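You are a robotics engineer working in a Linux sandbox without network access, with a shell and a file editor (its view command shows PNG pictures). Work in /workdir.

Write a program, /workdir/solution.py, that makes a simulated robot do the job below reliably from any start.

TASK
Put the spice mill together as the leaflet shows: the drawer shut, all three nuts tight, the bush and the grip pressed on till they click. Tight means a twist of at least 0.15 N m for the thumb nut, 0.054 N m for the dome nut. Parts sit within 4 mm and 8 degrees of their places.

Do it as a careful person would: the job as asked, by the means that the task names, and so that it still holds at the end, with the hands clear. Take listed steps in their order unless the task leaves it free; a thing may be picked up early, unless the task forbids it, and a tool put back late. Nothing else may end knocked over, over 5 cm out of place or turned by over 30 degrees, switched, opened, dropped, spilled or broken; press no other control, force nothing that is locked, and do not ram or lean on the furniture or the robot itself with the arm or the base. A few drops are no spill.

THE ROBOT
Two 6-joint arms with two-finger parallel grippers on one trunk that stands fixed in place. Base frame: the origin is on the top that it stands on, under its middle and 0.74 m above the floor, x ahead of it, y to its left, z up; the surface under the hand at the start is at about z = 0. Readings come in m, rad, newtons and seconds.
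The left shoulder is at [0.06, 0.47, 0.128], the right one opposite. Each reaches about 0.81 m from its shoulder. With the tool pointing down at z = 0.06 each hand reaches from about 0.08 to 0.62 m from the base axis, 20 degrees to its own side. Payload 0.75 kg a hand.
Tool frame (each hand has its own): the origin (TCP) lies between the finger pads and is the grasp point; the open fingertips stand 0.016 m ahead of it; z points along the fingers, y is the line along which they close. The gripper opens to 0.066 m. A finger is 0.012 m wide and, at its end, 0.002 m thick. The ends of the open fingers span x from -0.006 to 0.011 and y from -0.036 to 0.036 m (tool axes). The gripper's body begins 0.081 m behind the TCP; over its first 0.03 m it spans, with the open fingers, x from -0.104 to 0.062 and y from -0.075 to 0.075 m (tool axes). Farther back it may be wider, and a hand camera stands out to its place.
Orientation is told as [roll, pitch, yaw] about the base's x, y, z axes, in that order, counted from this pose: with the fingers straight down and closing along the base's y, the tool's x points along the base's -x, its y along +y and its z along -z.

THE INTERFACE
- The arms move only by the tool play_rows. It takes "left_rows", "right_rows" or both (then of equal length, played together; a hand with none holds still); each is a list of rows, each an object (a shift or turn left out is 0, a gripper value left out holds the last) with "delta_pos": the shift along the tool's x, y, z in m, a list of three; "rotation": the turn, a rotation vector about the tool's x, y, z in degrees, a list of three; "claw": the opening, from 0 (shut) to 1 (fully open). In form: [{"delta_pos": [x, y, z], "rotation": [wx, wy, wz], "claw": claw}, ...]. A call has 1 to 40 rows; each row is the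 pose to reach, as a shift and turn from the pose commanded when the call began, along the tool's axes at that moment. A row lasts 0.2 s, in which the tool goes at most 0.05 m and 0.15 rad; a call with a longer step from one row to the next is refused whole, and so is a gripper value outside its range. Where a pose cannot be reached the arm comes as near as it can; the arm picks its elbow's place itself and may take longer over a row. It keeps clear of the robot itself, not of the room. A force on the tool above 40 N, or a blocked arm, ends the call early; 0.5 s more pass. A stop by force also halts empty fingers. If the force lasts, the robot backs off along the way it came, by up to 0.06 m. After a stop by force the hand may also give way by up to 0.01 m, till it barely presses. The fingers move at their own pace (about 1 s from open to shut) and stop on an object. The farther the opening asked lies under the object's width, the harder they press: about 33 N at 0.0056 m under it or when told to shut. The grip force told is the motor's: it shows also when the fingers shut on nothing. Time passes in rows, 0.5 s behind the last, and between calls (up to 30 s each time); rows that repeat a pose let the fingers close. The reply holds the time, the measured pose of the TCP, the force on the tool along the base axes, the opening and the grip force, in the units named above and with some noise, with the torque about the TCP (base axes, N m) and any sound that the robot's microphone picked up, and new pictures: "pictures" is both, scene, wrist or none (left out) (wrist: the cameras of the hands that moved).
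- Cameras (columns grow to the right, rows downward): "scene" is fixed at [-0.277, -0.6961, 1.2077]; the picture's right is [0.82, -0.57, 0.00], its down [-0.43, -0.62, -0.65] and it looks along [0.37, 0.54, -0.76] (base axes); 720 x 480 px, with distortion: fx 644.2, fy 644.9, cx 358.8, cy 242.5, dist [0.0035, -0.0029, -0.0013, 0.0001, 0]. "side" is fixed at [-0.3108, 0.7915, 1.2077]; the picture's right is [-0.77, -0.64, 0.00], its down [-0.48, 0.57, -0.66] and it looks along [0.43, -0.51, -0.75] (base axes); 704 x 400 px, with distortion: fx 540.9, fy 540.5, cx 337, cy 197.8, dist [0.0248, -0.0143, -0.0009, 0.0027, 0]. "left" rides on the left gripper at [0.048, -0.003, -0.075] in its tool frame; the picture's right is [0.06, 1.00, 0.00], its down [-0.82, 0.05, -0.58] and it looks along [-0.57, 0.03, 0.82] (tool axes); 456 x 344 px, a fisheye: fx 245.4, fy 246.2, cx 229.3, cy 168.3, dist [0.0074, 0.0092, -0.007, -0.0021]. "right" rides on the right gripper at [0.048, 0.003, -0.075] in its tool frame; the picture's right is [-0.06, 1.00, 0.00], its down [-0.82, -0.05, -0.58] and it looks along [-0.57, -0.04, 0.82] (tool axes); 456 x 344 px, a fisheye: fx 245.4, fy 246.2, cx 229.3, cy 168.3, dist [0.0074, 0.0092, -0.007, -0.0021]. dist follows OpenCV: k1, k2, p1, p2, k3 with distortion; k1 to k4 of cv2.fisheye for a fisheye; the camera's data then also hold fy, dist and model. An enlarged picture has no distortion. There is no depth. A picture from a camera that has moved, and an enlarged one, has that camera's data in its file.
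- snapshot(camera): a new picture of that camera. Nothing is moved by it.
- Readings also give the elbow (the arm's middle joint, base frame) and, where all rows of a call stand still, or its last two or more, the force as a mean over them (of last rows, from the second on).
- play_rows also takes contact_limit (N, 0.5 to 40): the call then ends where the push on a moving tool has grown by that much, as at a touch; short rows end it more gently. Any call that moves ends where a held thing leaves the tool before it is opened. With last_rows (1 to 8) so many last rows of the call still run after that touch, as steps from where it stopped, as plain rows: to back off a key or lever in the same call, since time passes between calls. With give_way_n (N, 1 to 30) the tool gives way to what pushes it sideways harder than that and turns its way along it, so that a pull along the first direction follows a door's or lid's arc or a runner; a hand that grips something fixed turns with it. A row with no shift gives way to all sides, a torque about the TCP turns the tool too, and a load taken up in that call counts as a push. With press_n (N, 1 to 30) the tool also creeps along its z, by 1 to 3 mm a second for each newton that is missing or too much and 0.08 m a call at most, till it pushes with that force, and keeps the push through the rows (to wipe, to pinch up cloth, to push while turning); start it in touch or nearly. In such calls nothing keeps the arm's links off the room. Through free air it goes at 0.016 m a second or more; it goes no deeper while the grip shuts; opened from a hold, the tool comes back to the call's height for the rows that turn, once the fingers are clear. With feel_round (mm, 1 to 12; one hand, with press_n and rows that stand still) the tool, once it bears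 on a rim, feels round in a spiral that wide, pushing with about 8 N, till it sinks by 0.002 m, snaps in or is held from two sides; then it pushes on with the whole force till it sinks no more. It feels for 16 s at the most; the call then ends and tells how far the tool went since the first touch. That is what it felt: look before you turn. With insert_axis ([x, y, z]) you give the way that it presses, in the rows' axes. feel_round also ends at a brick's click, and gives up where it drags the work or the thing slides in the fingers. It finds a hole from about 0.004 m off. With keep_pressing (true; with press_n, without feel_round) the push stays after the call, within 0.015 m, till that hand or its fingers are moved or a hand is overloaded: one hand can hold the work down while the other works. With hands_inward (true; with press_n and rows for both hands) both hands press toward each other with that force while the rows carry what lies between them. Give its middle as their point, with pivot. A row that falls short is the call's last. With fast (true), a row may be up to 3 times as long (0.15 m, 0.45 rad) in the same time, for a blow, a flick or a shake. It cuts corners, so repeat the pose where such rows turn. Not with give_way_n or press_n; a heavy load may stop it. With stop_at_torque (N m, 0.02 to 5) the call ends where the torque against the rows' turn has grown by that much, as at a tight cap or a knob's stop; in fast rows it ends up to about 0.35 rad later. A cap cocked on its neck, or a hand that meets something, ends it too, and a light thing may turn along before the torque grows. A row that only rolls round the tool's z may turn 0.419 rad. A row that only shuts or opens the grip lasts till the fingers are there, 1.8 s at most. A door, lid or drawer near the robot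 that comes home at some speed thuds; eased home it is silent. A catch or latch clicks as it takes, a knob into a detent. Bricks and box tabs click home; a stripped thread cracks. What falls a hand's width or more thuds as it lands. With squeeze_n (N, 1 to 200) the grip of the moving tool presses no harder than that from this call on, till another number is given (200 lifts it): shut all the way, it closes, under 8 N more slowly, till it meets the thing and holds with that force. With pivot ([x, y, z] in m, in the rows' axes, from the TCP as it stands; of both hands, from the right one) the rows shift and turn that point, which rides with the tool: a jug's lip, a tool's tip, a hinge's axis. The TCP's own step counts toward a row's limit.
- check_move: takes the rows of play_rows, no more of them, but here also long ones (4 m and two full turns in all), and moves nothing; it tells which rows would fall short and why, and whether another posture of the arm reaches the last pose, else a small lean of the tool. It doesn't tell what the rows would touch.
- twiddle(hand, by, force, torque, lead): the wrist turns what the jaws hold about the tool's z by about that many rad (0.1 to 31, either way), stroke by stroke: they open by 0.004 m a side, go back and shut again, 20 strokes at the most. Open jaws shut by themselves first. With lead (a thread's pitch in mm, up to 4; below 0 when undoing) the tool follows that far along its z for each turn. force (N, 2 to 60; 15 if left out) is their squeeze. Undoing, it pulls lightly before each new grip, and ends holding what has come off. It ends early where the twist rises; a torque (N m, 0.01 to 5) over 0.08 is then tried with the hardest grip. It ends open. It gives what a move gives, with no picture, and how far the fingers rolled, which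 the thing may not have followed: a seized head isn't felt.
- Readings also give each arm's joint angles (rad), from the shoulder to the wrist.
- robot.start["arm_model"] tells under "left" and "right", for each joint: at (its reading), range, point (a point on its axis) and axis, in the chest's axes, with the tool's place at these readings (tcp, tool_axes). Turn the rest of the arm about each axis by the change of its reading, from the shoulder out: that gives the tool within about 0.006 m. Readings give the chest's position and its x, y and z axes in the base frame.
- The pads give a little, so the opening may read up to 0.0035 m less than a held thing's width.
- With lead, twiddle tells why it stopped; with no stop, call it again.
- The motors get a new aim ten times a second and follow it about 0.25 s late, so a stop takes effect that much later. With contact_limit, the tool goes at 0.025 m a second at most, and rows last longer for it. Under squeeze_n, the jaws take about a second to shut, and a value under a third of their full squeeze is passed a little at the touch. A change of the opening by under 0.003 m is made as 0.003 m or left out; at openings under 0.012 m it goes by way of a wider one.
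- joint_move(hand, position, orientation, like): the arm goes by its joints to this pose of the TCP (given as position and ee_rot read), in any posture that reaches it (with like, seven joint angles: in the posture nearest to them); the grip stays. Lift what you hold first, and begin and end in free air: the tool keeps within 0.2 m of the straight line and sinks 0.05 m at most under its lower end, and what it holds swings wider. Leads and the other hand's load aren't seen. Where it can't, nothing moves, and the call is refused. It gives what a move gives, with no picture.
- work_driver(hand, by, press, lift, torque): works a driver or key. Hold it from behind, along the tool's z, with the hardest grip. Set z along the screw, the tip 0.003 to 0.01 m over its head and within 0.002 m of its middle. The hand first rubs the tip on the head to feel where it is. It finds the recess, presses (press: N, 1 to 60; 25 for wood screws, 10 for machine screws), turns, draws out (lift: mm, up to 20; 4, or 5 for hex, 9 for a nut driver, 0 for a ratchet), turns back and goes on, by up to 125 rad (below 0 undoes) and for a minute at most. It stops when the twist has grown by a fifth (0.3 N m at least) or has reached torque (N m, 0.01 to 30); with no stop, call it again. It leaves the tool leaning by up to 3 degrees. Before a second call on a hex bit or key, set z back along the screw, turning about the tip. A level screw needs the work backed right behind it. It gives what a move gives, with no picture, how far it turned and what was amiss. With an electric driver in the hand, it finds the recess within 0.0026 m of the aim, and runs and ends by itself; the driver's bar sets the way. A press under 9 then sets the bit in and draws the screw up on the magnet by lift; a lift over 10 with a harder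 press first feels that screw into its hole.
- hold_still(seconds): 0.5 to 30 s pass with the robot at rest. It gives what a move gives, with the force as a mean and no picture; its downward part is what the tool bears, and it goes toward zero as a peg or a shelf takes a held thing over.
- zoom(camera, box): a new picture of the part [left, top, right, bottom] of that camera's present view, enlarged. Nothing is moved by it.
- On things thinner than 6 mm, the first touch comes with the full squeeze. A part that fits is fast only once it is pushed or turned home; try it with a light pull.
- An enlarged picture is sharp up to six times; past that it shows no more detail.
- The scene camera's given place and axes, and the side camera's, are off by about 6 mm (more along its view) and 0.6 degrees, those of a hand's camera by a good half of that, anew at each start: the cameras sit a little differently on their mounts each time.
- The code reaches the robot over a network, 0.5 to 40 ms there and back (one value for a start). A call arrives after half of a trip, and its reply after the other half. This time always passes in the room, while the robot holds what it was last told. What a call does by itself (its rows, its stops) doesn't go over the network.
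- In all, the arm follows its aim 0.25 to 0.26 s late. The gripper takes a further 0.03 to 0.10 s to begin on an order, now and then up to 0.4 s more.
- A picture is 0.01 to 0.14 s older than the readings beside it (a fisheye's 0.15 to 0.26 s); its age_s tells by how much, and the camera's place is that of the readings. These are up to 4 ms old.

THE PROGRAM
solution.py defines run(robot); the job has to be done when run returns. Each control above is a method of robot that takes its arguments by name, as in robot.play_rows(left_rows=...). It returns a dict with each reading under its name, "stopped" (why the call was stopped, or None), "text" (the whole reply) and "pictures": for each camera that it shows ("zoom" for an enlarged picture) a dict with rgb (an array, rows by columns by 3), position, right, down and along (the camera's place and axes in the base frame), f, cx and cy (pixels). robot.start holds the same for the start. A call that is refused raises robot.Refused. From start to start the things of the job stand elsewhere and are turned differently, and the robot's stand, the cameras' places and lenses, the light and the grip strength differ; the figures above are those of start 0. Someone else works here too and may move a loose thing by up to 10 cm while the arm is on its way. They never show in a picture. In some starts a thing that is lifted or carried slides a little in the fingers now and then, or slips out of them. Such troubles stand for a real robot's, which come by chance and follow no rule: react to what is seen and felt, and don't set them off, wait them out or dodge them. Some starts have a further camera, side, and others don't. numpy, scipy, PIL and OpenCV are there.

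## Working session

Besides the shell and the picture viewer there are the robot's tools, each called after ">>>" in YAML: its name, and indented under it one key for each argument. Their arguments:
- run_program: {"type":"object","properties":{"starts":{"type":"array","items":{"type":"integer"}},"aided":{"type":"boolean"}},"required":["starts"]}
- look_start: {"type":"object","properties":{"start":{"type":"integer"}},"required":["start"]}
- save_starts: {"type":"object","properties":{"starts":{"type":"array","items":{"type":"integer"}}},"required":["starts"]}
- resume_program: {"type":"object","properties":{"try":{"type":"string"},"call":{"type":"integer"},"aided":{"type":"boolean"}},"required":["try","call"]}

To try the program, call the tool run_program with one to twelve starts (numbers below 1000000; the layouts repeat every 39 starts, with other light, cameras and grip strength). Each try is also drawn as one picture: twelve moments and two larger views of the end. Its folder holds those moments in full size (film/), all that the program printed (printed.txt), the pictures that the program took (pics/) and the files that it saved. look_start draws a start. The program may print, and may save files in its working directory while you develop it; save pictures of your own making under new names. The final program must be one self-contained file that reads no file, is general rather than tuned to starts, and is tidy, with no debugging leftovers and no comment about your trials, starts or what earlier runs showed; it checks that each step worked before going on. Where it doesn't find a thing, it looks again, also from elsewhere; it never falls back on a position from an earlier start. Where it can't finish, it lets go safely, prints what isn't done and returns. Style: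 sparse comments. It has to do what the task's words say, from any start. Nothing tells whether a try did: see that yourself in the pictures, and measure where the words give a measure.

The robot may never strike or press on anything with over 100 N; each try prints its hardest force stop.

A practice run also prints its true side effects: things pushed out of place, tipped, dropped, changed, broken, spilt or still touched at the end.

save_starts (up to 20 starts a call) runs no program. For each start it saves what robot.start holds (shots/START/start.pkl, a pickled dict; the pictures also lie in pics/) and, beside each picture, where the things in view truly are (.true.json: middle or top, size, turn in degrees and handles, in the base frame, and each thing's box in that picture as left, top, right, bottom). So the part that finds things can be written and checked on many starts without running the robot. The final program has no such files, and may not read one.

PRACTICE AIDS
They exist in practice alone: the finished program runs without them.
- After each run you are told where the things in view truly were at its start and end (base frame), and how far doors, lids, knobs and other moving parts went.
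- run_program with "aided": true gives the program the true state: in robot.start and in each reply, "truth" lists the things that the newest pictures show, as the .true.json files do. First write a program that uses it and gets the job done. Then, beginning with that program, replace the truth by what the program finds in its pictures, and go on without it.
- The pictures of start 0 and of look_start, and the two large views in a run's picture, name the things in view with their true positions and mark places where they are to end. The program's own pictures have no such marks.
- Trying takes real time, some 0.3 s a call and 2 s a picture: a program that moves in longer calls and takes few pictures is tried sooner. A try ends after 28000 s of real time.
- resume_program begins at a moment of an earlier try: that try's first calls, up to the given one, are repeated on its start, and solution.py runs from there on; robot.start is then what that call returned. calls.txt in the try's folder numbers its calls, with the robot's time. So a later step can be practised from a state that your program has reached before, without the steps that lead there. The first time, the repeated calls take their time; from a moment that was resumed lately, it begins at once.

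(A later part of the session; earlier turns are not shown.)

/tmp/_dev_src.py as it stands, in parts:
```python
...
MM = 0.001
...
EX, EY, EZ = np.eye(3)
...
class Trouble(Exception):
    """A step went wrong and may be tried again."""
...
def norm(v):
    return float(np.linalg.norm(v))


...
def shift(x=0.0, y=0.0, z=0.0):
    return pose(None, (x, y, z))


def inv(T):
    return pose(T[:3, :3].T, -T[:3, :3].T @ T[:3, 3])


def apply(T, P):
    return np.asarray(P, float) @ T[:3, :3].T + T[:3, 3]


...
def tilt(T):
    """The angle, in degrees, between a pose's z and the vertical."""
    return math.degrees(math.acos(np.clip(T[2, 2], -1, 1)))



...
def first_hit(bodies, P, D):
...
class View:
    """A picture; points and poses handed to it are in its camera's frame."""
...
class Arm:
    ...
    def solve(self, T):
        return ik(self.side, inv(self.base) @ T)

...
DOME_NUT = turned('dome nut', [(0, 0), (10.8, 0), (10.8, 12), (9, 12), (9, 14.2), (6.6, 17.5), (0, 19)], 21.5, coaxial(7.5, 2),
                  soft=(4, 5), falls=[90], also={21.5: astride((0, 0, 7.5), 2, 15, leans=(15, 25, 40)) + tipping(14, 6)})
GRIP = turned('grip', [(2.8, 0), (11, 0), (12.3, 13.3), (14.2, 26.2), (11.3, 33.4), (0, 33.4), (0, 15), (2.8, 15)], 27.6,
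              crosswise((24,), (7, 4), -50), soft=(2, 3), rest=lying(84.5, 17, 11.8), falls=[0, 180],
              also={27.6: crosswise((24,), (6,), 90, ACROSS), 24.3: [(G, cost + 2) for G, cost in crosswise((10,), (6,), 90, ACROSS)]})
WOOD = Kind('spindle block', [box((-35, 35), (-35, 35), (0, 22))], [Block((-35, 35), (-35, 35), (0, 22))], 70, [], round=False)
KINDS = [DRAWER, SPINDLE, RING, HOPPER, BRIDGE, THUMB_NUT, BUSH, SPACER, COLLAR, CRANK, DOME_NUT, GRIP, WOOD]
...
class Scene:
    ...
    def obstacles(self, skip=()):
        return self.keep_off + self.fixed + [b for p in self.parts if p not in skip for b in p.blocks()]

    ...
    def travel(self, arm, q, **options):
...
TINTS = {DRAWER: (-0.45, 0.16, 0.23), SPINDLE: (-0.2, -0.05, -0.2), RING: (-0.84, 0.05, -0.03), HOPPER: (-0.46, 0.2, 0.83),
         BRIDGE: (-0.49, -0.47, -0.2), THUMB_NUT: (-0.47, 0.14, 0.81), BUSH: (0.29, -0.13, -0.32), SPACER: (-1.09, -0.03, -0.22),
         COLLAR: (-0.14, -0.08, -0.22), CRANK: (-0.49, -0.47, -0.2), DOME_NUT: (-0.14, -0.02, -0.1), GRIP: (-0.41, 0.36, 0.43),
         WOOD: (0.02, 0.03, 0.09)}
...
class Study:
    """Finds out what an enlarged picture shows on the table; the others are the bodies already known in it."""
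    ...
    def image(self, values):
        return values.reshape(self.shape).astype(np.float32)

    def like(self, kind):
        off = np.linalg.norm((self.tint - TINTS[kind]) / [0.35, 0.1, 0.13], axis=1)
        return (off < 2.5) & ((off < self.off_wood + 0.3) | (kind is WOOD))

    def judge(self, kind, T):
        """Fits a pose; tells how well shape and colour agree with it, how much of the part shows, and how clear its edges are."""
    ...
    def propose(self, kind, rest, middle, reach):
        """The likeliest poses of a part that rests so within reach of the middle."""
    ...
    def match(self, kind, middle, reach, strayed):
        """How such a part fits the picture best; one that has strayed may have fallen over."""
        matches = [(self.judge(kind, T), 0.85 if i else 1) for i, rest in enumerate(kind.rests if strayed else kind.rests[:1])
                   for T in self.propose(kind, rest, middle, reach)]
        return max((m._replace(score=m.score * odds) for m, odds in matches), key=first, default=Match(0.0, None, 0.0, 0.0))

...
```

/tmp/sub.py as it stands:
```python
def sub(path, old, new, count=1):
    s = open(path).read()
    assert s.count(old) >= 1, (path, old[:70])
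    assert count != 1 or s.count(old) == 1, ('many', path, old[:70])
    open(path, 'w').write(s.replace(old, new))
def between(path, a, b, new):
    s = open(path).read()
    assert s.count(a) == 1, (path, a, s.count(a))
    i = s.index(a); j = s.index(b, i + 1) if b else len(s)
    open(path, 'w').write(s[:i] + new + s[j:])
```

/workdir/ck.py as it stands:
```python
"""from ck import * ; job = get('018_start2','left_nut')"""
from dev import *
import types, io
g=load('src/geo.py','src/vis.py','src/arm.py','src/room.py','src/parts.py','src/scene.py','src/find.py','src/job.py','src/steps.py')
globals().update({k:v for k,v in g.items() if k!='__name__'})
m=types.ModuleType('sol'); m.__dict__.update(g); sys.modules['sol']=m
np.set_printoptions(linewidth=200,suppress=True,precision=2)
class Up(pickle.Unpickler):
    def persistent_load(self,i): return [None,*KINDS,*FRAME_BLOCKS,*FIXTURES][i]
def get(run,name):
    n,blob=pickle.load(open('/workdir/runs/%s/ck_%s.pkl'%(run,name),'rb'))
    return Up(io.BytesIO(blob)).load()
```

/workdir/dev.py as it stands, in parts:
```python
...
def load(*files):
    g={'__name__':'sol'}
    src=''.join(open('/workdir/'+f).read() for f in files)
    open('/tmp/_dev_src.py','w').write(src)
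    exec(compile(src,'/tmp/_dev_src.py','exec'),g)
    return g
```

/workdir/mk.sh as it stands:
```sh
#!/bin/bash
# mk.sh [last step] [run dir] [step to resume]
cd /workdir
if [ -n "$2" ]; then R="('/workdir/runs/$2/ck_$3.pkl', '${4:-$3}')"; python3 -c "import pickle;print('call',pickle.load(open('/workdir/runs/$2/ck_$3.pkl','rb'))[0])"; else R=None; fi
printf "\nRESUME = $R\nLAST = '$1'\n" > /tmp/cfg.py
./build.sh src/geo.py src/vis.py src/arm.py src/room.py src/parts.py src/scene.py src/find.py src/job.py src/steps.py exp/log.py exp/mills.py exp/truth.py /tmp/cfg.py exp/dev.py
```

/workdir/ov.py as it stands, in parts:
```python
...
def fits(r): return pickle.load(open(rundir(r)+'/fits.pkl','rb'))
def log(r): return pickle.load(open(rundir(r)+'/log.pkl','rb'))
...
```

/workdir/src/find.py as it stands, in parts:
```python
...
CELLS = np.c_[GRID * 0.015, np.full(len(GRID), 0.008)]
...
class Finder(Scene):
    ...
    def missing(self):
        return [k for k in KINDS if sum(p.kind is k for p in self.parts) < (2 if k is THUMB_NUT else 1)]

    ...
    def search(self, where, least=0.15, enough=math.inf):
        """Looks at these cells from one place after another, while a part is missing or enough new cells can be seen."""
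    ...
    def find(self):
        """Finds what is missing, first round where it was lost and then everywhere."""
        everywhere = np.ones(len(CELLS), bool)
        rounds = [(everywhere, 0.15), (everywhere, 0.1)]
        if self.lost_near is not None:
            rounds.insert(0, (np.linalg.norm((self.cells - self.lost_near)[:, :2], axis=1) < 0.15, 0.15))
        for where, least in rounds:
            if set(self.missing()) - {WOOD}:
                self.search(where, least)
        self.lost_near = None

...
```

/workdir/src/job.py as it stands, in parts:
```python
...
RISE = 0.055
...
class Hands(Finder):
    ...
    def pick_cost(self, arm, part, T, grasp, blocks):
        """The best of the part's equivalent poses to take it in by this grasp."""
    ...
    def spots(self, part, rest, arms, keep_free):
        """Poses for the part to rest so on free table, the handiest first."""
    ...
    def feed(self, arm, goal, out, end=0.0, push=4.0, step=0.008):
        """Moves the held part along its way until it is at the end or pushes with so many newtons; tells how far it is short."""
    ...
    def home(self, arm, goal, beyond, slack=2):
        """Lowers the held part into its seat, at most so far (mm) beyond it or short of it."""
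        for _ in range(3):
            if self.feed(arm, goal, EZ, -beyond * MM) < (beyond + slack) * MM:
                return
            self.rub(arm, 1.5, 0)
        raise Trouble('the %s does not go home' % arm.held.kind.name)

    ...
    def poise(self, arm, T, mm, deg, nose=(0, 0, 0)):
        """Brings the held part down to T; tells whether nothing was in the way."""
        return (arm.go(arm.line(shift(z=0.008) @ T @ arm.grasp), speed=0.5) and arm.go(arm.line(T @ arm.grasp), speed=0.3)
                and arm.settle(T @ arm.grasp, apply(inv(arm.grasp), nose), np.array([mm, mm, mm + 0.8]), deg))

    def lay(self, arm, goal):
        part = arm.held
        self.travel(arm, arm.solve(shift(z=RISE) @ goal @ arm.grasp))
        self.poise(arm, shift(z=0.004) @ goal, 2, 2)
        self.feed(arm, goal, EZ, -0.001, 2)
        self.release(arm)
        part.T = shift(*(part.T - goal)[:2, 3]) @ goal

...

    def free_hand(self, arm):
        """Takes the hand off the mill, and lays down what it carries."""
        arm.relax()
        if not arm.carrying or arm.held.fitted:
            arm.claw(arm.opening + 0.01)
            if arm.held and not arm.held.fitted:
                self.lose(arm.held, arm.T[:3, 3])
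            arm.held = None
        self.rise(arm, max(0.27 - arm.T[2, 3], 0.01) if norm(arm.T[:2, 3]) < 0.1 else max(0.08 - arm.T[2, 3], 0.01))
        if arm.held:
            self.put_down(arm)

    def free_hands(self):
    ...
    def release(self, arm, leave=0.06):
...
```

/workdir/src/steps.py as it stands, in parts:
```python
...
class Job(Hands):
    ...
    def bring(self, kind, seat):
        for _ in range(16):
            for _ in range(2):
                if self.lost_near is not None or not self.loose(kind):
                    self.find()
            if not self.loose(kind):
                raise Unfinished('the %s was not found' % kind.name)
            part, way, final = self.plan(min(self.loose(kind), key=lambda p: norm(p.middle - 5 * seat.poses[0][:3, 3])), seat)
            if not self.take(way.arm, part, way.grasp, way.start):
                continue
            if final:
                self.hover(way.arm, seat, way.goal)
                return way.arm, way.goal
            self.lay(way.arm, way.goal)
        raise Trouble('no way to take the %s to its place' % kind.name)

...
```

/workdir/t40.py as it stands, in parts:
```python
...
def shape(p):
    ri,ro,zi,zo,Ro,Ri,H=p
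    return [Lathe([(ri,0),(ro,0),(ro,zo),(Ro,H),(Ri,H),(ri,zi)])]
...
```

```bash
cd /workdir; for s in 46 58; do echo "--- $s"; grep -E 'DROPPED|FOUND|SEEN|TRUE|HELD|FAILED|TROUBLE|Unfin|plan|hold\?\?|STOP|heard' runs/034_start$s/trace.txt | sed 's/  */ /g' | cut -c1-110; done
```

```text
--- 46
205 DROPPED thumb nut [ 114.28 -232.47 8. ]
210 FOUND thumb nut [ 136.17 -226.93 6.98] tilt 0.00
210 TRUE thumb nut [ 135. -227. 7.] tilt 0
210 TRUE thumb nut [-195. 9. 7.] tilt 0
210 plan thumb nut 0.7s right final 1.16 [-196.05 11.58] [ 0. 62.] lean [0, 0]
213 SEEN True [-193.95 9.09 7.05] tilt 0.00
213 TRUE thumb nut [ 135. -227. 7.] tilt 0
213 TRUE thumb nut [-195. 9. 7.] tilt 0
225 HELD thumb nut
225 TRUE thumb nut [ 135. -227. 7.] tilt 0
225 TRUE thumb nut [ 21. 60. 189.] tilt 0
239 TRUE thumb nut [-244. -85. 7.] 104.00 0 [0.0, 0.014] 
255 DROPPED bush [ 114.27 -352.47 8. ]
260 FOUND bush [ 182.01 -356.38 8.29] tilt 179.99
260 TRUE nylon bush [ 180. -356. 9.] tilt 180
260 plan bush 1.4s right relay 9.74 [ 182.01 -356.38] [ 90.14 -358.34] lean [45, 45]
263 SEEN True [ 179.68 -355.31 8.4 ] tilt 179.99
263 TRUE nylon bush [ 180. -356. 9.] tilt 180
285 TRUE nylon bush [ 89. -349. 12.] -135.00 90 [-0.004, 0.027] 
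285 plan bush 3.0s right relay 5.06 [ 90.56 -358.71] [ 84.27 -352.47] lean [45, 45]
288 SEEN True [ 87.55 -350.41 12.65] tilt 89.99
288 TRUE nylon bush [ 89. -349. 12.] tilt 90
308 TRUE nylon bush [ 87. -350. 9.] -18.00 0 [0.0, 0.017] 
308 plan bush 1.0s right final 0.03 [ 86.71 -351.44] [0. 0.] lean [10, 10]
311 SEEN True [ 87.65 -351.54 8.52] tilt 0.02
311 TRUE nylon bush [ 87. -350. 9.] tilt 0
322 HELD bush
322 TRUE nylon bush [ 10. 18. 231.] tilt 0
336 TRUE nylon bush [ 84. -350. 9.] -3.00 0 [0.0, 0.017] 
348 heard: thud
350 DROPPED spacer [-155.7 7.55 8. ]
355 FOUND spacer [-142.86 138.77 5.49] tilt 0.00
355 TRUE spacer [-142. 135. 6.] tilt 180
355 plan spacer 0.6s right final 0.11 [-142.86 138.77] [0. 0.] lean [10, 10]
358 SEEN True [-143.23 135.06 5.54] tilt 0.02
358 TRUE spacer [-142. 135. 6.] tilt 180
370 HELD spacer
370 TRUE spacer [ 10. 15. 226.] tilt 180
384 TRUE spacer [-246. 7. 6.] -14.00 180 [0.0, 0.011] 
397 heard: thud
399 DROPPED dome nut [ -5.72 -232.46 8. ]
404 FOUND dome nut [ 9.82 -220.81 9.47] tilt 0.00
404 TRUE dome nut [ 9. -221. 10.] tilt 0
404 plan dome nut 0.7s right final 0.00 [ 9.82 -220.81] [0. 0.] lean [0, 0]
407 SEEN True [ 10.07 -222.36 9.56] tilt 0.00
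407 TRUE dome nut [ 9. -221. 10.] tilt 0
422 HELD dome nut
422 TRUE dome nut [ 17. 0. 233.] tilt 0
436 TRUE dome nut [ 23. -200. 10.] 149.00 0 [0.0, 0.019] 
449 heard: thud
451 DROPPED grip [ 114.29 -142.47 8. ]
456 FOUND grip [188.97 -98.64 11.75] tilt 84.49
456 TRUE crank grip [ 188. -100. 13.] tilt 86
456 plan grip 1.1s right relay 1.77 [172.84 -94.64] [ 6.03 -304.22] lean [11, 11]
459 SEEN True [ 185.11 -100.91 11.83] tilt 84.51
459 TRUE crank grip [ 188. -100. 13.] tilt 86
478 TRUE crank grip [ -7. -290. 13.] 40.00 86 [-0.008, 0.034] 
478 plan grip 1.1s right final 1.00 [ 5.62 -304.69] [ 0. -80.5] lean [35, 50]
481 SEEN True [ -7.02 -292.2 13.3 ] tilt 85.67
481 TRUE crank grip [ -7. -290. 13.] tilt 86
494 HELD grip
494 TRUE crank grip [ 12. -94. 241.] tilt 0
510 TRUE crank grip [ -3. -290. 13.] -48.00 86 [-0.008, 0.034] 
525 DROPPED hopper [114.33 397.53 8. ]
530 FOUND hopper [155.62 378.6 17.62] tilt 0.04
530 TRUE brass hopper [156. 379. 18.] tilt 0
530 plan hopper 0.6s left final 0.57 [155.63 378.6 ] [0. 0.] lean [32, 32]
533 SEEN True [155.73 378.57 17.85] tilt 0.06
533 TRUE brass hopper [156. 379. 18.] tilt 0
545 HELD hopper
545 TRUE brass hopper [ 14. -8. 242.] tilt 6
558 TRUE brass hopper [ 56. 397. 18.] 109.00 0 [0.0, 0.035] 
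573 heard: thud
575 DROPPED collar [-245.68 277.56 8. ]
581 FOUND collar [-275.95 357.32 4.3 ] tilt 0.01
581 TRUE notched collar [-251. 286. 96.] tilt 45
581 plan collar 0.4s left final 4.62 [-275.95 357.32] [0. 0.] lean [40, 40]
584 SEEN True [-274.98 359.26 4.22] tilt 0.04
584 TRUE notched collar [-251. 286. 96.] tilt 45
596 HELD collar
596 TRUE notched collar [ 13. -16. 224.] tilt 179
601 STOP play_rows stopped in row 1 (left hand): the force on the tool passed its limit at 50 N (the readings 
608 TRUE notched collar [-245. 256. 19.] 90.00 90 [-0.006, 0.044] 
628 DROPPED ring [-155.7 37.55 8. ]
633 FOUND ring [-144.83 60.72 9.39] tilt 0.04
633 TRUE grinding ring [-144. 58. 10.] tilt 0
633 plan ring 0.9s right final 0.41 [-144.83 60.72] [0. 0.] lean [25, 25]
636 SEEN True [-144.12 57.79 9.48] tilt 0.04
636 TRUE grinding ring [-144. 58. 10.] tilt 0
645 HELD ring
645 TRUE grinding ring [ 9. 16. 222.] tilt 2
660 TRUE grinding ring [ -64. -173. 10.] -132.00 0 [0.0, 0.019] 
--- 58
182 DROPPED thumb nut [ 161.95 -408.78 8. ]
187 FOUND thumb nut [ 180.21 -405.02 6.99] tilt 0.00
187 TRUE thumb nut [ 84. 120. 7.] tilt 0
187 TRUE thumb nut [ 179. -405. 7.] tilt 0
187 plan thumb nut 0.9s left final 0.19 [ 82.73 122.31] [ 0. 62.] lean [0, 0]
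191 SEEN True [ 82.89 119.97 6.96] tilt 0.01
191 TRUE thumb nut [ 84. 120. 7.] tilt 0
191 TRUE thumb nut [ 179. -405. 7.] tilt 0
206 HELD thumb nut
206 TRUE thumb nut [ 20. 63. 186.] tilt 1
206 TRUE thumb nut [ 179. -405. 7.] tilt 0
218 TRUE thumb nut [ 83. 314. 7.] 123.00 0 [0.0, 0.014] 
236 DROPPED bush [ -45.22 -225.53 8. ]
241 FOUND bush [-103.13 -308.2 8.28] tilt 179.99
241 TRUE nylon bush [-103. -309. 9.] tilt 180
241 plan bush 1.1s right relay 9.79 [-103.13 -308.2 ] [-198.73 -79.08] lean [45, 45]
244 SEEN True [-101.92 -307.49 8.24] tilt 180.00
244 TRUE nylon bush [-103. -309. 9.] tilt 180
267 TRUE nylon bush [-193. -72. 12.] -45.00 90 [0.0, 0.024] 
267 plan bush 5.3s left relay 4.90 [-198.11 -79.4 ] [-130.53 75.84] lean [50, 40]
271 SEEN True [-195.95 -73.43 12.82] tilt 89.99
271 TRUE nylon bush [-193. -72. 12.] tilt 90
296 TRUE nylon bush [-130. 78. 9.] -29.00 0 [0.0, 0.017] 
296 plan bush 1.1s right final 0.02 [-131.14 76.45] [0. 0.] lean [10, 10]
300 SEEN True [-129.49 79.03 8.33] tilt 0.01
300 TRUE nylon bush [-130. 78. 9.] tilt 0
313 HELD bush
313 TRUE nylon bush [ 11. 16. 231.] tilt 0
327 TRUE nylon bush [ -15. -166. 9.] -45.00 0 [0.0, 0.017] 
339 FAILED or not job.take(ways[0].arm, part, ways[0].grasp, ways[0].start): continue
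362 DROPPED dome nut [ 134.29 -258.33 8. ]
452 FOUND dome nut [ 186.29 -295.38 10.93] tilt 88.90
452 TRUE dome nut [ 184. -296. 10.] tilt 90
452 plan dome nut 2.1s right relay 4.68 [ 190.09 -304.08] [ 133.35 -318.33] lean [44, 45]
455 SEEN True [ 184.16 -295.44 10.98] tilt 88.90
455 TRUE dome nut [ 184. -296. 10.] tilt 90
473 TRUE dome nut [ 133. -318. 10.] -147.00 0 [0.0, 0.019] 
473 plan dome nut 0.6s right final 0.18 [ 134.71 -317.96] [0. 0.] lean [0, 0]
476 SEEN True [ 134.46 -317.73 9.51] tilt 0.01
476 TRUE dome nut [ 133. -318. 10.] tilt 0
489 HELD dome nut
489 TRUE dome nut [ 16. 2. 231.] tilt 0
503 TRUE dome nut [ 130. -318. 10.] -147.00 0 [0.0, 0.019] 
514 heard: thud
516 DROPPED grip [ 135.23 -198.34 8. ]
605 FOUND thumb nut [ 181.88 -404.88 7. ] tilt 0.00
605 TRUE thumb nut [ 83. 314. 7.] tilt 0
605 TRUE thumb nut [ 179. -405. 7.] tilt 0
757 FOUND grip [ 228.79 -165.37 16.7 ] tilt 179.98
757 TRUE crank grip [ 228. -165. 17.] tilt 180
757 plan grip 1.8s right relay 4.46 [ 228.78 -165.37] [ 86.52 -239.16] lean [55, 41]
760 SEEN True [ 228.66 -164.31 17.16] tilt 179.97
760 TRUE crank grip [ 228. -165. 17.] tilt 180
779 TRUE crank grip [ 71. -229. 13.] 28.00 85 [-0.006, 0.032] 
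779 plan grip 1.1s right final 0.91 [ 85.73 -239.33] [ 0. -80.5] lean [35, 50]
782 SEEN True [ 73.13 -230.11 12.27] tilt 84.51
782 TRUE crank grip [ 71. -229. 13.] tilt 85
797 HELD grip
797 TRUE crank grip [ 15. -91. 241.] tilt 1
811 TRUE crank grip [ 75. -227. 13.] -109.00 85 [-0.006, 0.032] 
830 DROPPED hopper [175.99 491.11 8. ]
835 FOUND hopper [212.3 478.44 17.66] tilt 0.04
835 TRUE brass hopper [214. 477. 18.] tilt 0
835 plan hopper 0.5s left final 0.30 [212.29 478.45] [0. 0.] lean [32, 32]
838 SEEN True [214.3 476.41 17.52] tilt 0.13
838 TRUE brass hopper [214. 477. 18.] tilt 0
850 HELD hopper
850 TRUE brass hopper [ -9. -21. 234.] tilt 4
862 TRUE brass hopper [146. 490. 18.] 174.00 0 [0.0, 0.035] 
878 DROPPED collar [-193.8 -133.2 8. ]
883 FOUND collar [-179.89 -100.99 4.3 ] tilt 0.00
883 TRUE notched collar [-180. -103. 5.] tilt 0
883 plan collar 1.1s right final 0.03 [-179.89 -100.99] [0. 0.] lean [10, 10]
886 SEEN True [-180.05 -101.89 4.34] tilt 0.02
886 TRUE notched collar [-180. -103. 5.] tilt 0
895 HELD collar
895 TRUE notched collar [ 12. 17. 227.] tilt 0
909 TRUE notched collar [-134. -136. 5.] -172.00 0 [0.0, 0.009] 
927 DROPPED ring [173.18 311.13 8. ]
932 FOUND ring [195.33 304.71 9.36] tilt 0.01
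932 TRUE grinding ring [195. 304. 10.] tilt 0
932 plan ring 0.7s left final 0.30 [195.33 304.71] [0. 0.] lean [25, 25]
935 SEEN True [194.85 303.75 9.28] tilt 0.05
935 TRUE grinding ring [195. 304. 10.] tilt 0
948 HELD ring
948 TRUE grinding ring [ 5. -21. 224.] tilt 0
962 TRUE grinding ring [176. 373. 10.] 57.00 0 [0.0, 0.019] 
```

```bash
cd /workdir; grep -E 'TROUBLE' runs/031_start41/trace.txt runs/031_start58/trace.txt | cut -c1-120; echo; awk '$1>=327 && $1<=345' runs/034_start58/trace.txt | cut -c1-150; echo; awk '$1>=362 && $1<=452' runs/034_start58/trace.txt | cut -c1-100 | head -30;  echo; awk '$1>=516 && $1<=610' runs/034_start58/trace.txt | grep -E 'blob \[ ?2[0-9][0-9]|thumb' | cut -c1-100 | head; echo; awk '$1>=584 && $1<=612' runs/034_start46/trace.txt | cut -c1-190
```

```text
runs/031_start41/trace.txt:628 TROUBLE the fingers missed the spacer
runs/031_start41/trace.txt:637 TROUBLE the spacer is not where it lay

327   TRUE nylon bush [ -15. -166.    9.] -45.00 0 [0.0, 0.017] 
327        mine [ -13.92 -165.11    8.77]
327 == d2 spacer t 425.80
331   sight spacer 0.32 0.34 [-0.66 -2.88  0.08] 0.01
333   settle True 0 [-0.04  0.26 -1.21] -> [-0.04  0.26 -1.21  0.06 -0.05  0.01]
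335   settle True 1 [-0.19  0.41 -1.23] -> [ 0.03 -0.53  0.36  0.1   0.08 -0.09]
339 FAILED  or not job.take(ways[0].arm, part, ways[0].grasp, ways[0].start): continue
345 == d3 dome nut t 448.40

362 DROPPED dome nut [ 134.29 -258.33    8.  ]
367   blob [ 187.41 -299.64]
369   blob [179.84  11.83]
371   blob [-129.59  -60.61]
373   blob [  81.8  -134.57]
375   blob [ 109.59 -151.58]
377   blob [   7.32 -178.02]
377   look right ['dom']
382   blob [ 186.26 -300.53]
384   blob [ 114.6  -149.74]
386   blob [ 109.83 -671.52]
386   look right ['dom']
391   blob [ 187.27 -298.61]
393   blob [-213.12   14.48]
395   blob [-136.16  -64.12]
397   blob [ 105.68 -670.21]
399   blob [-116.44 -375.01]
401   blob [  92.8  -143.83]
403   blob [132.97 -58.95]
403   look right ['dom']
409   blob [-246.55  126.63] spacer [-260.68  136.86    5.49]
411   blob [122.2  100.84]
413   blob [-113.1   259.76]
415   blob [-246.92  151.29]
417   blob [-222.32   98.62]
419   blob [-19.   316.68]
421   blob [ 95.04 250.72]
423   blob [-207.39  254.72]
425   blob [224.33 274.88]
425   look left ['dom']

521   blob [ 224.14 -172.57]
530   blob [ 228.51 -172.53]
541   blob [ 217.88 -172.79]
596   blob [ 232.39 -173.14]
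605   blob [ 155.22 -411.54] thumb nut [ 181.88 -404.88    7.  ]
605   FOUND thumb nut [ 181.88 -404.88    7.  ] tilt 0.00
605   TRUE thumb nut [ 83. 314.   7.] tilt 0
605   TRUE thumb nut [ 179. -405.    7.] tilt 0

584   sight collar 0.28 0.28 [ 0.97  1.94 -0.08] 0.04
584   SEEN True [-274.98  359.26    4.22] tilt 0.04
584   TRUE notched collar [-251.  286.   96.] tilt 45
586   settle True 0 [ 0.08  0.34 -0.28] -> [ 0.08  0.34 -0.28 -0.27 -0.22  0.02]
591   settle True 4 [-0.62 -0.66 -0.62] -> [-0.27 -0.73 -0.12 -0.27  0.5  -0.14]
596   hold? 0.33 0.39 [ 0.21  0.01 -0.45 -0.06  0.2   0.05]
596   hold 0.39 open 39.00 [-0.04  0.28  0.97  0.26  0.5   0.  ]
596 HELD collar
596   TRUE notched collar [ 13. -16. 224.] tilt 179
601 STOP play_rows stopped in row 1 (left hand): the force on the tool passed its limit at 50 N (the readings are from after the stop); the commanded pose is now the measured one
603   feed 1 left 21.25 [-20.25  -5.47   0.7   -1.75  -1.39   0.33] F [-1.4  2.1 11.9]
608   TRUE notched collar [-245.  256.   19.] 90.00 90 [-0.006, 0.044] 
608        mine [-244.98  242.22   40.36]
611 == d7 ring t 825.60
```

```bash
cd /workdir; grep -E 'TROUBLE.*(missed|not where|has moved)' runs/0[23]*/trace.txt | sed 's/runs\///; s/\/trace.txt//; s/TROUBLE//' | cut -c1-80 | awk '{k=$1; sub(/:.*/,"",k); if (c[k]++<4) print}' | head -50; cat > t62.py <<'EOF'
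from ck import *
L=pickle.load(open('runs/034_start58/log.pkl','rb'))
for e in L:
    if 331<=e['n']<=339 and e['tag']=='move': print(e['n'],e['side'],e['T'][:3,3]*1000,e['f'],round(e['opening']*1000,1),e['stopped'],round(180-tilt(e['T'])))
L=pickle.load(open('runs/034_start46/log.pkl','rb'))
for e in L:
    if 596<=e['n']<=606 and e['tag']=='move': print(e['n'],e['side'],e['T'][:3,3]*1000,e['f'],round(e['opening']*1000,1),round(180-tilt(e['T'])),e['T'][:3,2],e['read'])
EOF
python3 t62.py
```

```text
029_start0:264  the fingers missed the ring
029_start0:268  the ring is not where it lay
029_start0:463  the bridge is not where it lay
029_start8:480  the thumb nut has moved
029_start8:555  the thumb nut is not where it lay
031_start41:628  the fingers missed the spacer
031_start41:637  the spacer is not where it lay
031_start42:2167  the fingers missed the thumb nut
031_start42:2176  the thumb nut is not where it lay
031_start42:2596  the thumb nut is not where it lay
031_start44:311  the ring is not where it lay
031_start44:325  the ring is not where it lay
031_start44:339  the ring is not where it lay
031_start44:354  the ring is not where it lay
031_start46:922  the fingers missed the grip
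031_start51:246  the fingers missed the spindle
031_start51:427  the ring is not where it lay
031_start51:515  the bridge is not where it lay
031_start51:922  the fingers missed the grip
031_start59:324  the spindle has moved
031_start59:838  the crank is not where it lay
031_start59:852  the crank is not where it lay
031_start59:866  the crank is not where it lay
031_start64:171  the ring is not where it lay
031_start64:196  the ring is not where it lay
031_start64:221  the ring is not where it lay
031_start64:244  the ring is not where it lay
031_start66:445  the ring is not where it lay
031_start66:544  the fingers missed the hopper
031_start66:553  the hopper is not where it lay
031_start75:646  the fingers missed the spacer
031_start75:655  the spacer is not where it lay
332 left [-175.84  101.17   79.39] [-0.4 -0.5  2.3] 31.7 None 11
333 left [-175.19  102.4    33.9 ] [ 0.5 -1.4  1. ] 31.7 None 10
334 left [-175.08  102.27   19.85] [0.5 0.  2.9] 31.7 None 10
335 left [-175.3   103.19   18.27] [ 0. -1.  1.] 31.7 None 10
336 left [-181.94  103.42   17.3 ] [-2.7  1.9  4.7] 0.0 None 10
337 left [-167.21  103.94   17.47] [3.9 0.  6.1] 30.4 None 10
338 left [-175.36  102.05   30.49] [-0.4 -0.6 -3. ] 30.9 None 10
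339 left [-173.83  102.77   84.5 ] [ 0.5 -0.9 -3.4] 30.9 None 10
597 left [  9.09  -9.78 239.28] [-2.7  4.3 -2.3] 39.0 41 [ 0.33 -0.56 -0.76] [ 1.13  0.6   0.81 -0.05  1.02  0.14]
598 left [  9.02 -10.06 268.42] [-2.8  6.9 -4.6] 39.0 41 [ 0.33 -0.57 -0.76] [ 1.13  0.64  0.63 -0.04  1.15  0.13]
599 left [-231.71  247.63   82.83] [ 1.8 -3.4 -3.5] 39.0 49 [-0.75  0.   -0.66] [1.03 0.27 1.96 0.72 1.46 0.79]
600 left [-232.07  244.79   50.95] [-5.4  7.3 31. ] 39.0 49 [-0.75 -0.01 -0.66] [1.03 0.34 1.99 0.74 1.37 0.74]
602 left [-232.37  243.49   50.23] [ 0.1 -0.7  0. ] 39.0 48 [-0.75 -0.02 -0.67] [1.03 0.34 1.99 0.74 1.37 0.75]
603 left [-231.98  242.37   48.9 ] [-1.4  2.1 11.9] 39.0 48 [-0.74 -0.02 -0.67] [1.03 0.34 1.99 0.74 1.35 0.75]
604 left [-231.99  242.29   48.92] [-1.   0.8  6.8] 39.0 48 [-0.74 -0.02 -0.67] [1.03 0.34 1.99 0.74 1.35 0.75]
605 left [-231.89  242.39   48.91] [-1.2 -0.4  5.1] 47.1 48 [-0.74 -0.02 -0.67] [1.03 0.34 2.   0.74 1.35 0.75]
606 left [-231.68  243.78  108.32] [-0.3 -0.5 -2.4] 47.1 47 [-0.74 -0.02 -0.68] [1.03 0.21 1.94 0.72 1.49 0.87]
```

```bash
cd /workdir; cat > t63.py <<'EOF'
from ck import *
run=sys.argv[1]; F=pickle.load(open('runs/%s/fits.pkl'%run,'rb')) if 0 else None
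from cr import fits, log
F=fits(run); L=log(run); job=get(run,sys.argv[2]); kind=globals()[sys.argv[3]]; p=np.array(eval(sys.argv[4]))/1000
ims=[]
for n in map(int,sys.argv[5:]):
    pic,_,_,others=next(v for k,v in F.items() if k[0]==n)[:4]
    e=[e for e in L if e['tag']=='move' and e['n']<=n][-1]; arm=next(a for a in job.arms if a.side==e['side'])
    cam=e['T']@arm.mount; st=Study(View(pic),cam,others)
    for rest in kind.rests:
        for T in st.propose(kind,rest,p,0.025):
            m=st.judge(kind,T)
            Fm=inv(cam)@m.T; depth=first_hit([(kind.shape,Fm)],0*st.rays,st.rays); inside=depth<st.depth
            away = cv2.distanceTransform(st.image(np.isinf(depth)).astype(np.uint8), cv2.DIST_L2, 3).ravel() * 3 * norm(Fm[:3, 3]) / st.view.f[0]
            around = (away > 0.002) & (away < 0.007) & np.isinf(st.depth)
            print(n,round(tilt(rest)),'score %.2f edges %.2f shown %.2f filled %.2f apart %.2f'%(m.score,m.edges,m.shown,st.like(kind)[inside].mean(),(st.off_wood[around]<1.3).mean()),np.median(st.tint[inside],0)-TINTS[kind],apply(m.T,kind.middle)*1000)
    print('  all', [(k.name[:3],round(float(st.match(k,p,0.025,k is kind).score),2)) for k in KINDS])
    ims.append(cv2.resize(pic['rgb'],(400,int(400*pic['rgb'].shape[0]/pic['rgb'].shape[1]))))
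h=max(i.shape[0] for i in ims); cv2.imwrite('v/%s.png'%sys.argv[3],np.hstack([np.pad(i,((0,h-i.shape[0]),(0,0),(0,0))) for i in ims])[:,:,::-1])
EOF
cat cr.py | head -20; OMP_NUM_THREADS=1 python3 t63.py 034_start58 d3 DOME_NUT '(184,-296,10)' 367 382 391;  OMP_NUM_THREADS=1 python3 t63.py 034_start58 d4 GRIP '(228,-165,17)' 521 530 541
```

```text
"""cr.py run:n,n  [half mm] : crops round the fitted thing, plain and with overlay"""
from ov import *
half=float(os.environ.get('H',22)); ims=[]; ims2=[]
for spec in sys.argv[1:]:
    r,ns=spec.split(':'); F=fits(r)
    for n in map(int,ns.split(',')):
        f=[f for k,f in F.items() if k[0]==n][-1]; v=View(f[0]); T=f[2]
        P=v.outline(f[1],T,())[1]; c=(P.min(0)+P.max(0))/2 if os.environ.get('M') else v.pixels(T[None,:3,3])[0]
        sc=150/(half*v.f[0]/T[2,3]/1000)
        for out,items in ((ims,[]),(ims2,[f[1:4]])):
            out.append(cv2.getRectSubPix(draw(f[0],items,sc),(300,300),tuple((c+.5)*sc)))
        cv2.putText(ims[-1],'%d %.2f'%(n,f[4]),(4,16),0,0.5,(255,0,0),1)
mont(ims+ims2,'v/a.png',len(ims),1,False)Traceback (most recent call last):
  File "/workdir/t63.py", line 3, in <module>
    from cr import fits, log
  File "/workdir/cr.py", line 5, in <module>
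    r,ns=spec.split(':'); F=fits(r)
    ^^^^
ValueError: not enough values to unpack (expected 2, got 1)
Traceback (most recent call last):
  File "/workdir/t63.py", line 3, in <module>
    from cr import fits, log
  File "/workdir/cr.py", line 5, in <module>
    r,ns=spec.split(':'); F=fits(r)
    ^^^^
ValueError: not enough values to unpack (expected 2, got 1)
```

```bash
cd /workdir; cat ov.py | head -30; sed -i 's/^from cr import fits, log/from ov import fits, log/' t63.py;  OMP_NUM_THREADS=1 python3 t63.py 034_start58 d3 DOME_NUT '(184,-296,10)' 367 382 391;  OMP_NUM_THREADS=1 python3 t63.py 034_start58 d4 GRIP '(228,-165,17)' 521 530 541
```

```text
"""ov.py run n1 n2 ... : overlays of logged fits (no n: list)"""
from dev import *
import types
from mont import mont
g=load('src/geo.py','src/vis.py','src/arm.py','src/room.py','src/parts.py','src/scene.py','src/find.py','src/job.py','src/steps.py')
globals().update({k:v for k,v in g.items() if k!='__name__'})
m=types.ModuleType('sol'); m.__dict__.update(g); sys.modules['sol']=m
np.set_printoptions(linewidth=200,suppress=True,precision=2)
_vi=View.__init__
def _vinit(self,pic): _vi(self,pic); self.pic=pic
View.__init__=_vinit
def rundir(r): return sorted(glob.glob('/workdir/runs/'+r+'*'),key=len)[0] if not os.path.exists('/workdir/runs/'+r) else '/workdir/runs/'+r
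def fits(r): return pickle.load(open(rundir(r)+'/fits.pkl','rb'))
def log(r): return pickle.load(open(rundir(r)+'/log.pkl','rb'))
def draw(pic,items,scale=1,gamma=0.8):
    v=View(pic); im=cv2.resize((255*(v.rgb/255.)**gamma).astype(np.uint8),None,fx=scale,fy=scale,interpolation=cv2.INTER_CUBIC)
    for shape,T,o in items:
        try: P,px,n,ol,idx=v.outline(shape,T,o,7)
        except Exception: continue
        for p,k in zip(px,ol): cv2.circle(im,(int(((p[0]+.5)*scale-.5)*16),int(((p[1]+.5)*scale-.5)*16)),12,(255,0,255) if k else (0,255,255),-1,cv2.LINE_AA,4)
    return im
def show(spec,scale=1):
    r,ns=spec.split(':'); F=fits(r); out=[]
    for n in map(int,ns.split(',')):
        fs=[f for k,f in F.items() if k[0]==n]
        im=draw(fs[0][0],[f[1:4] for f in fs],scale); cv2.putText(im,'%s:%d %s'%(r[-7:],n,' '.join('%.2f'%f[4] for f in fs)),(4,16),0,0.5,(255,0,0),1); out.append(im)
    return out
if __name__=='__main__':
    if ':' not in sys.argv[1]: print([(k[0],round(float(f[4]),2)) for k,f in fits(sys.argv[1]).items()])
    else:
367 0 score 0.08 edges 0.10 shown 1.00 filled 0.52 apart 1.00 [-0.03  0.03 -0.  ] [ 186.47 -297.66    9.48]
367 90 score 0.08 edges 0.10 shown 1.00 filled 0.53 apart 1.00 [ 0.04  0.01 -0.01] [ 188.33 -298.75   10.8 ]
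367 90 score 0.07 edges 0.10 shown 1.00 filled 0.41 apart 0.99 [-0.02  0.05  0.11] [ 183.68 -300.97   10.8 ]
  all [('dra', 0.0), ('spi', 0.03), ('rin', 0.0), ('hop', 0.0), ('bri', 0.0), ('thu', 0.0), ('bus', 0.03), ('spa', 0.02), ('col', 0.02), ('cra', 0.0), ('dom', 0.08), ('gri', 0.0), ('spi', 0.0)]
382 0 score 0.09 edges 0.11 shown 1.00 filled 0.54 apart 1.00 [-0.06  0.01 -0.01] [ 184.63 -296.76    9.49]
382 90 score 0.08 edges 0.10 shown 1.00 filled 0.50 apart 0.98 [0.02 0.03 0.08] [ 186.71 -292.37   10.79]
382 90 score 0.14 edges 0.17 shown 1.00 filled 0.51 apart 1.00 [-0.06  0.04  0.02] [ 183.87 -297.97   10.8 ]
  all [('dra', 0.0), ('spi', 0.02), ('rin', 0.0), ('hop', 0.0), ('bri', 0.0), ('thu', 0.0), ('bus', 0.03), ('spa', 0.02), ('col', 0.02), ('cra', 0.0), ('dom', 0.12), ('gri', 0.0), ('spi', 0.0)]
391 0 score 0.10 edges 0.13 shown 1.00 filled 0.48 apart 1.00 [-0.06  0.04  0.03] [ 191.01 -295.67    9.5 ]
391 90 score 0.09 edges 0.11 shown 1.00 filled 0.48 apart 1.00 [0.04 0.01 0.03] [ 195.02 -293.91   10.8 ]
391 90 score 0.09 edges 0.12 shown 1.00 filled 0.48 apart 1.00 [-0.06  0.04  0.03] [ 190.05 -297.49   10.79]
  all [('dra', 0.0), ('spi', 0.02), ('rin', 0.0), ('hop', 0.0), ('bri', 0.0), ('thu', 0.0), ('bus', 0.03), ('spa', 0.02), ('col', 0.03), ('cra', 0.0), ('dom', 0.1), ('gri', 0.0), ('spi', 0.01)]
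521 84 score 0.11 edges 0.24 shown 1.00 filled 0.92 apart 0.70 [-0.12  0.05  0.11] [ 233.88 -161.9    11.75]
521 84 score 0.08 edges 0.17 shown 1.00 filled 0.86 apart 0.70 [-0.1   0.05  0.09] [ 232.17 -162.78   11.76]
521 0 score 0.10 edges 0.22 shown 1.00 filled 0.86 apart 0.70 [-0.1   0.05  0.09] [ 228.33 -165.15   16.69]
521 180 score 0.10 edges 0.20 shown 1.00 filled 0.90 apart 0.70 [-0.11  0.05  0.09] [ 228.31 -165.05   16.72]
  all [('dra', 0.01), ('spi', 0.02), ('rin', 0.0), ('hop', 0.0), ('bri', 0.0), ('thu', 0.0), ('bus', 0.01), ('spa', 0.0), ('col', 0.0), ('cra', 0.0), ('dom', 0.0), ('gri', 0.11), ('spi', 0.0)]
530 84 score 0.07 edges 0.13 shown 1.00 filled 0.83 apart 0.76 [ 0.01 -0.   -0.11] [ 232.96 -162.78   11.79]
530 84 score 0.06 edges 0.11 shown 1.00 filled 0.78 apart 0.73 [ 0.02 -0.   -0.12] [ 235.16 -163.25   10.53]
530 0 score 0.13 edges 0.22 shown 1.00 filled 0.87 apart 0.77 [ 0.    0.   -0.08] [ 228.59 -164.97   16.68]
530 180 score 0.16 edges 0.27 shown 1.00 filled 0.91 apart 0.77 [-0.    0.   -0.06] [ 228.89 -165.16   16.69]
  all [('dra', 0.01), ('spi', 0.03), ('rin', 0.0), ('hop', 0.0), ('bri', 0.0), ('thu', 0.0), ('bus', 0.0), ('spa', 0.0), ('col', 0.01), ('cra', 0.0), ('dom', 0.0), ('gri', 0.14), ('spi', 0.01)]
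541 84 score 0.09 edges 0.21 shown 1.00 filled 0.93 apart 0.67 [-0.17  0.08  0.18] [ 237.5  -159.3    11.78]
541 84 score 0.05 edges 0.14 shown 1.00 filled 0.90 apart 0.58 [-0.15  0.07  0.15] [ 239.94 -158.88   11.78]
541 0 score 0.09 edges 0.24 shown 1.00 filled 0.87 apart 0.62 [-0.15  0.07  0.14] [ 232.77 -162.25   16.68]
541 180 score 0.09 edges 0.22 shown 1.00 filled 0.91 apart 0.64 [-0.15  0.07  0.14] [ 232.83 -162.41   16.72]
  all [('dra', 0.01), ('spi', 0.01), ('rin', 0.0), ('hop', 0.0), ('bri', 0.0), ('thu', 0.0), ('bus', 0.0), ('spa', 0.0), ('col', 0.0), ('cra', 0.0), ('dom', 0.0), ('gri', 0.09), ('spi', 0.01)]
```

```bash
cd /workdir; python3 -c "
import cv2,numpy as np
a,b=cv2.imread('v/DOME_NUT.png'),cv2.imread('v/GRIP.png'); cv2.imwrite('v/a.png',np.vstack([a,b]))"
```

```text
(no output)
```

View /workdir/v/a.png

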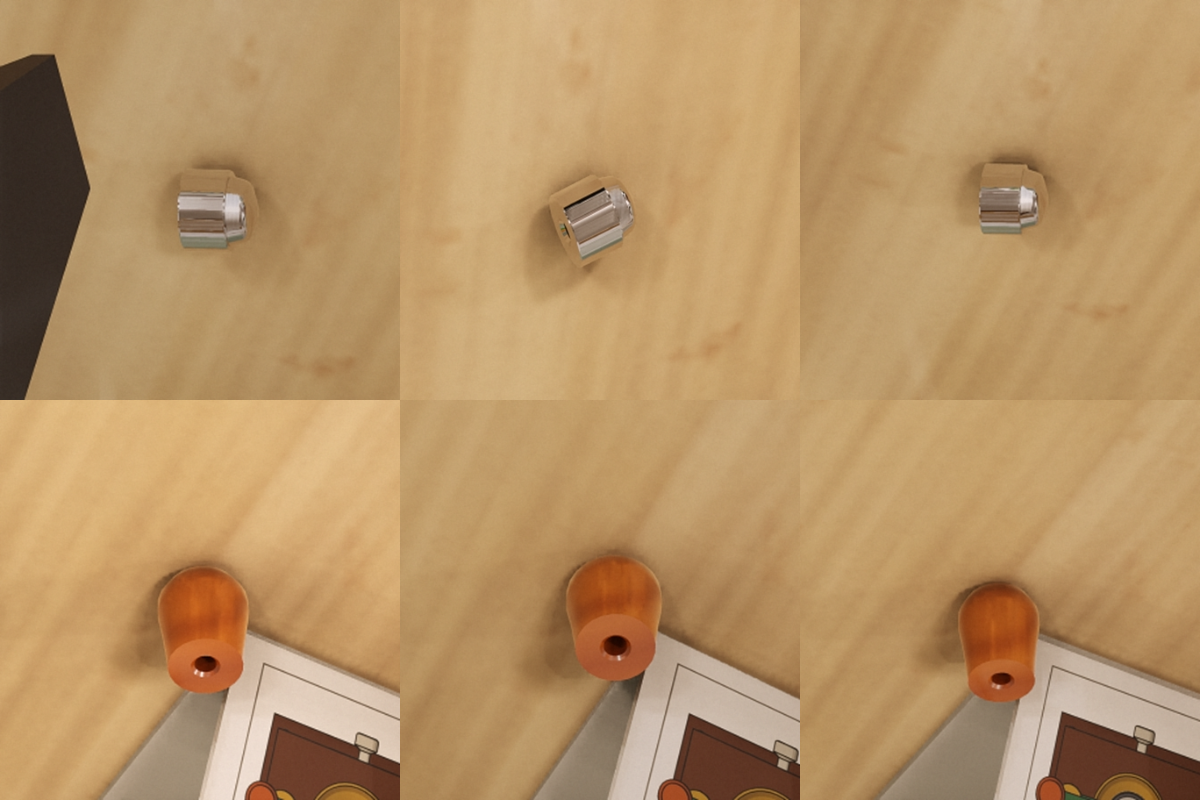

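```bash
cd /workdir; cat > /tmp/ed4.py <<'EOF'
exec(open('/tmp/sub.py').read())
J = 'src/job.py'
between(J, "    def lay(self, arm, goal):", "    def free_hand(self", '''    def lay(self, arm, goal, slack):
        """Lays the held part down, unless it is stopped more than slack (mm) over the table."""
        part = arm.held
        self.travel(arm, arm.solve(shift(z=RISE) @ goal @ arm.grasp))
        self.poise(arm, shift(z=0.004) @ goal, 2, 2)
        if self.feed(arm, goal, EZ, -0.001, 2) > slack * MM:
            self.clean &= np.linalg.norm(self.cells - goal[:3, 3], axis=1) > 0.12
            raise Trouble('something is in the way of the %s' % part.kind.name)
        self.release(arm)
        part.T = shift(*(part.T - goal)[:2, 3]) @ goal

    def put_down(self, arm, slack):
        part, blocks = arm.held, self.obstacles([arm.held])
        choices = (arm.planned._replace(T=arm.grasp), 5), (arm.planned, 5), (arm.planned, math.inf)
        for rest, (grasp, limit) in itertools.product(part.kind.rests, choices):
            for spot in itertools.islice(self.spots(part, rest, [arm], []), 200):
                cost, goal = self.pick_cost(arm, part, spot, grasp, blocks)
                if cost < limit:
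                    arm.grasp = grasp.T
                    return self.lay(arm, goal, slack)
        raise Trouble('no place to put the %s down' % part.kind.name)

''')
sub(J, "    def free_hand(self, arm):", "    def free_hand(self, arm, slack):")
sub(J, "            self.put_down(arm)\n", "            self.put_down(arm, slack)\n")
sub(J, '''            for _ in range(3):
                with contextlib.suppress(Trouble, arm.robot.Refused):
                    self.free_hand(arm)
''', '''            for slack in (12, 100, 100, 100):
                with contextlib.suppress(Trouble, arm.robot.Refused):
                    self.free_hand(arm, slack)
''')
sub('src/steps.py', "self.lay(way.arm, way.goal)", "self.lay(way.arm, way.goal, 10)")
between('src/find.py', "        everywhere = np.ones(len(CELLS), bool)\n        rounds", "        self.lost_near = None", '''        areas = [np.ones(len(CELLS), bool)]
        if self.lost_near is not None:
            areas.insert(0, np.linalg.norm((self.cells - self.lost_near)[:, :2], axis=1) < 0.17)
        for where, least in itertools.product(areas, (0.15, 0.1)):
            if set(self.missing()) - {WOOD}:
                self.search(where, least)
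''')
EOF
python3 /tmp/ed4.py; ./mk.sh x
```

```text
(no output)
```

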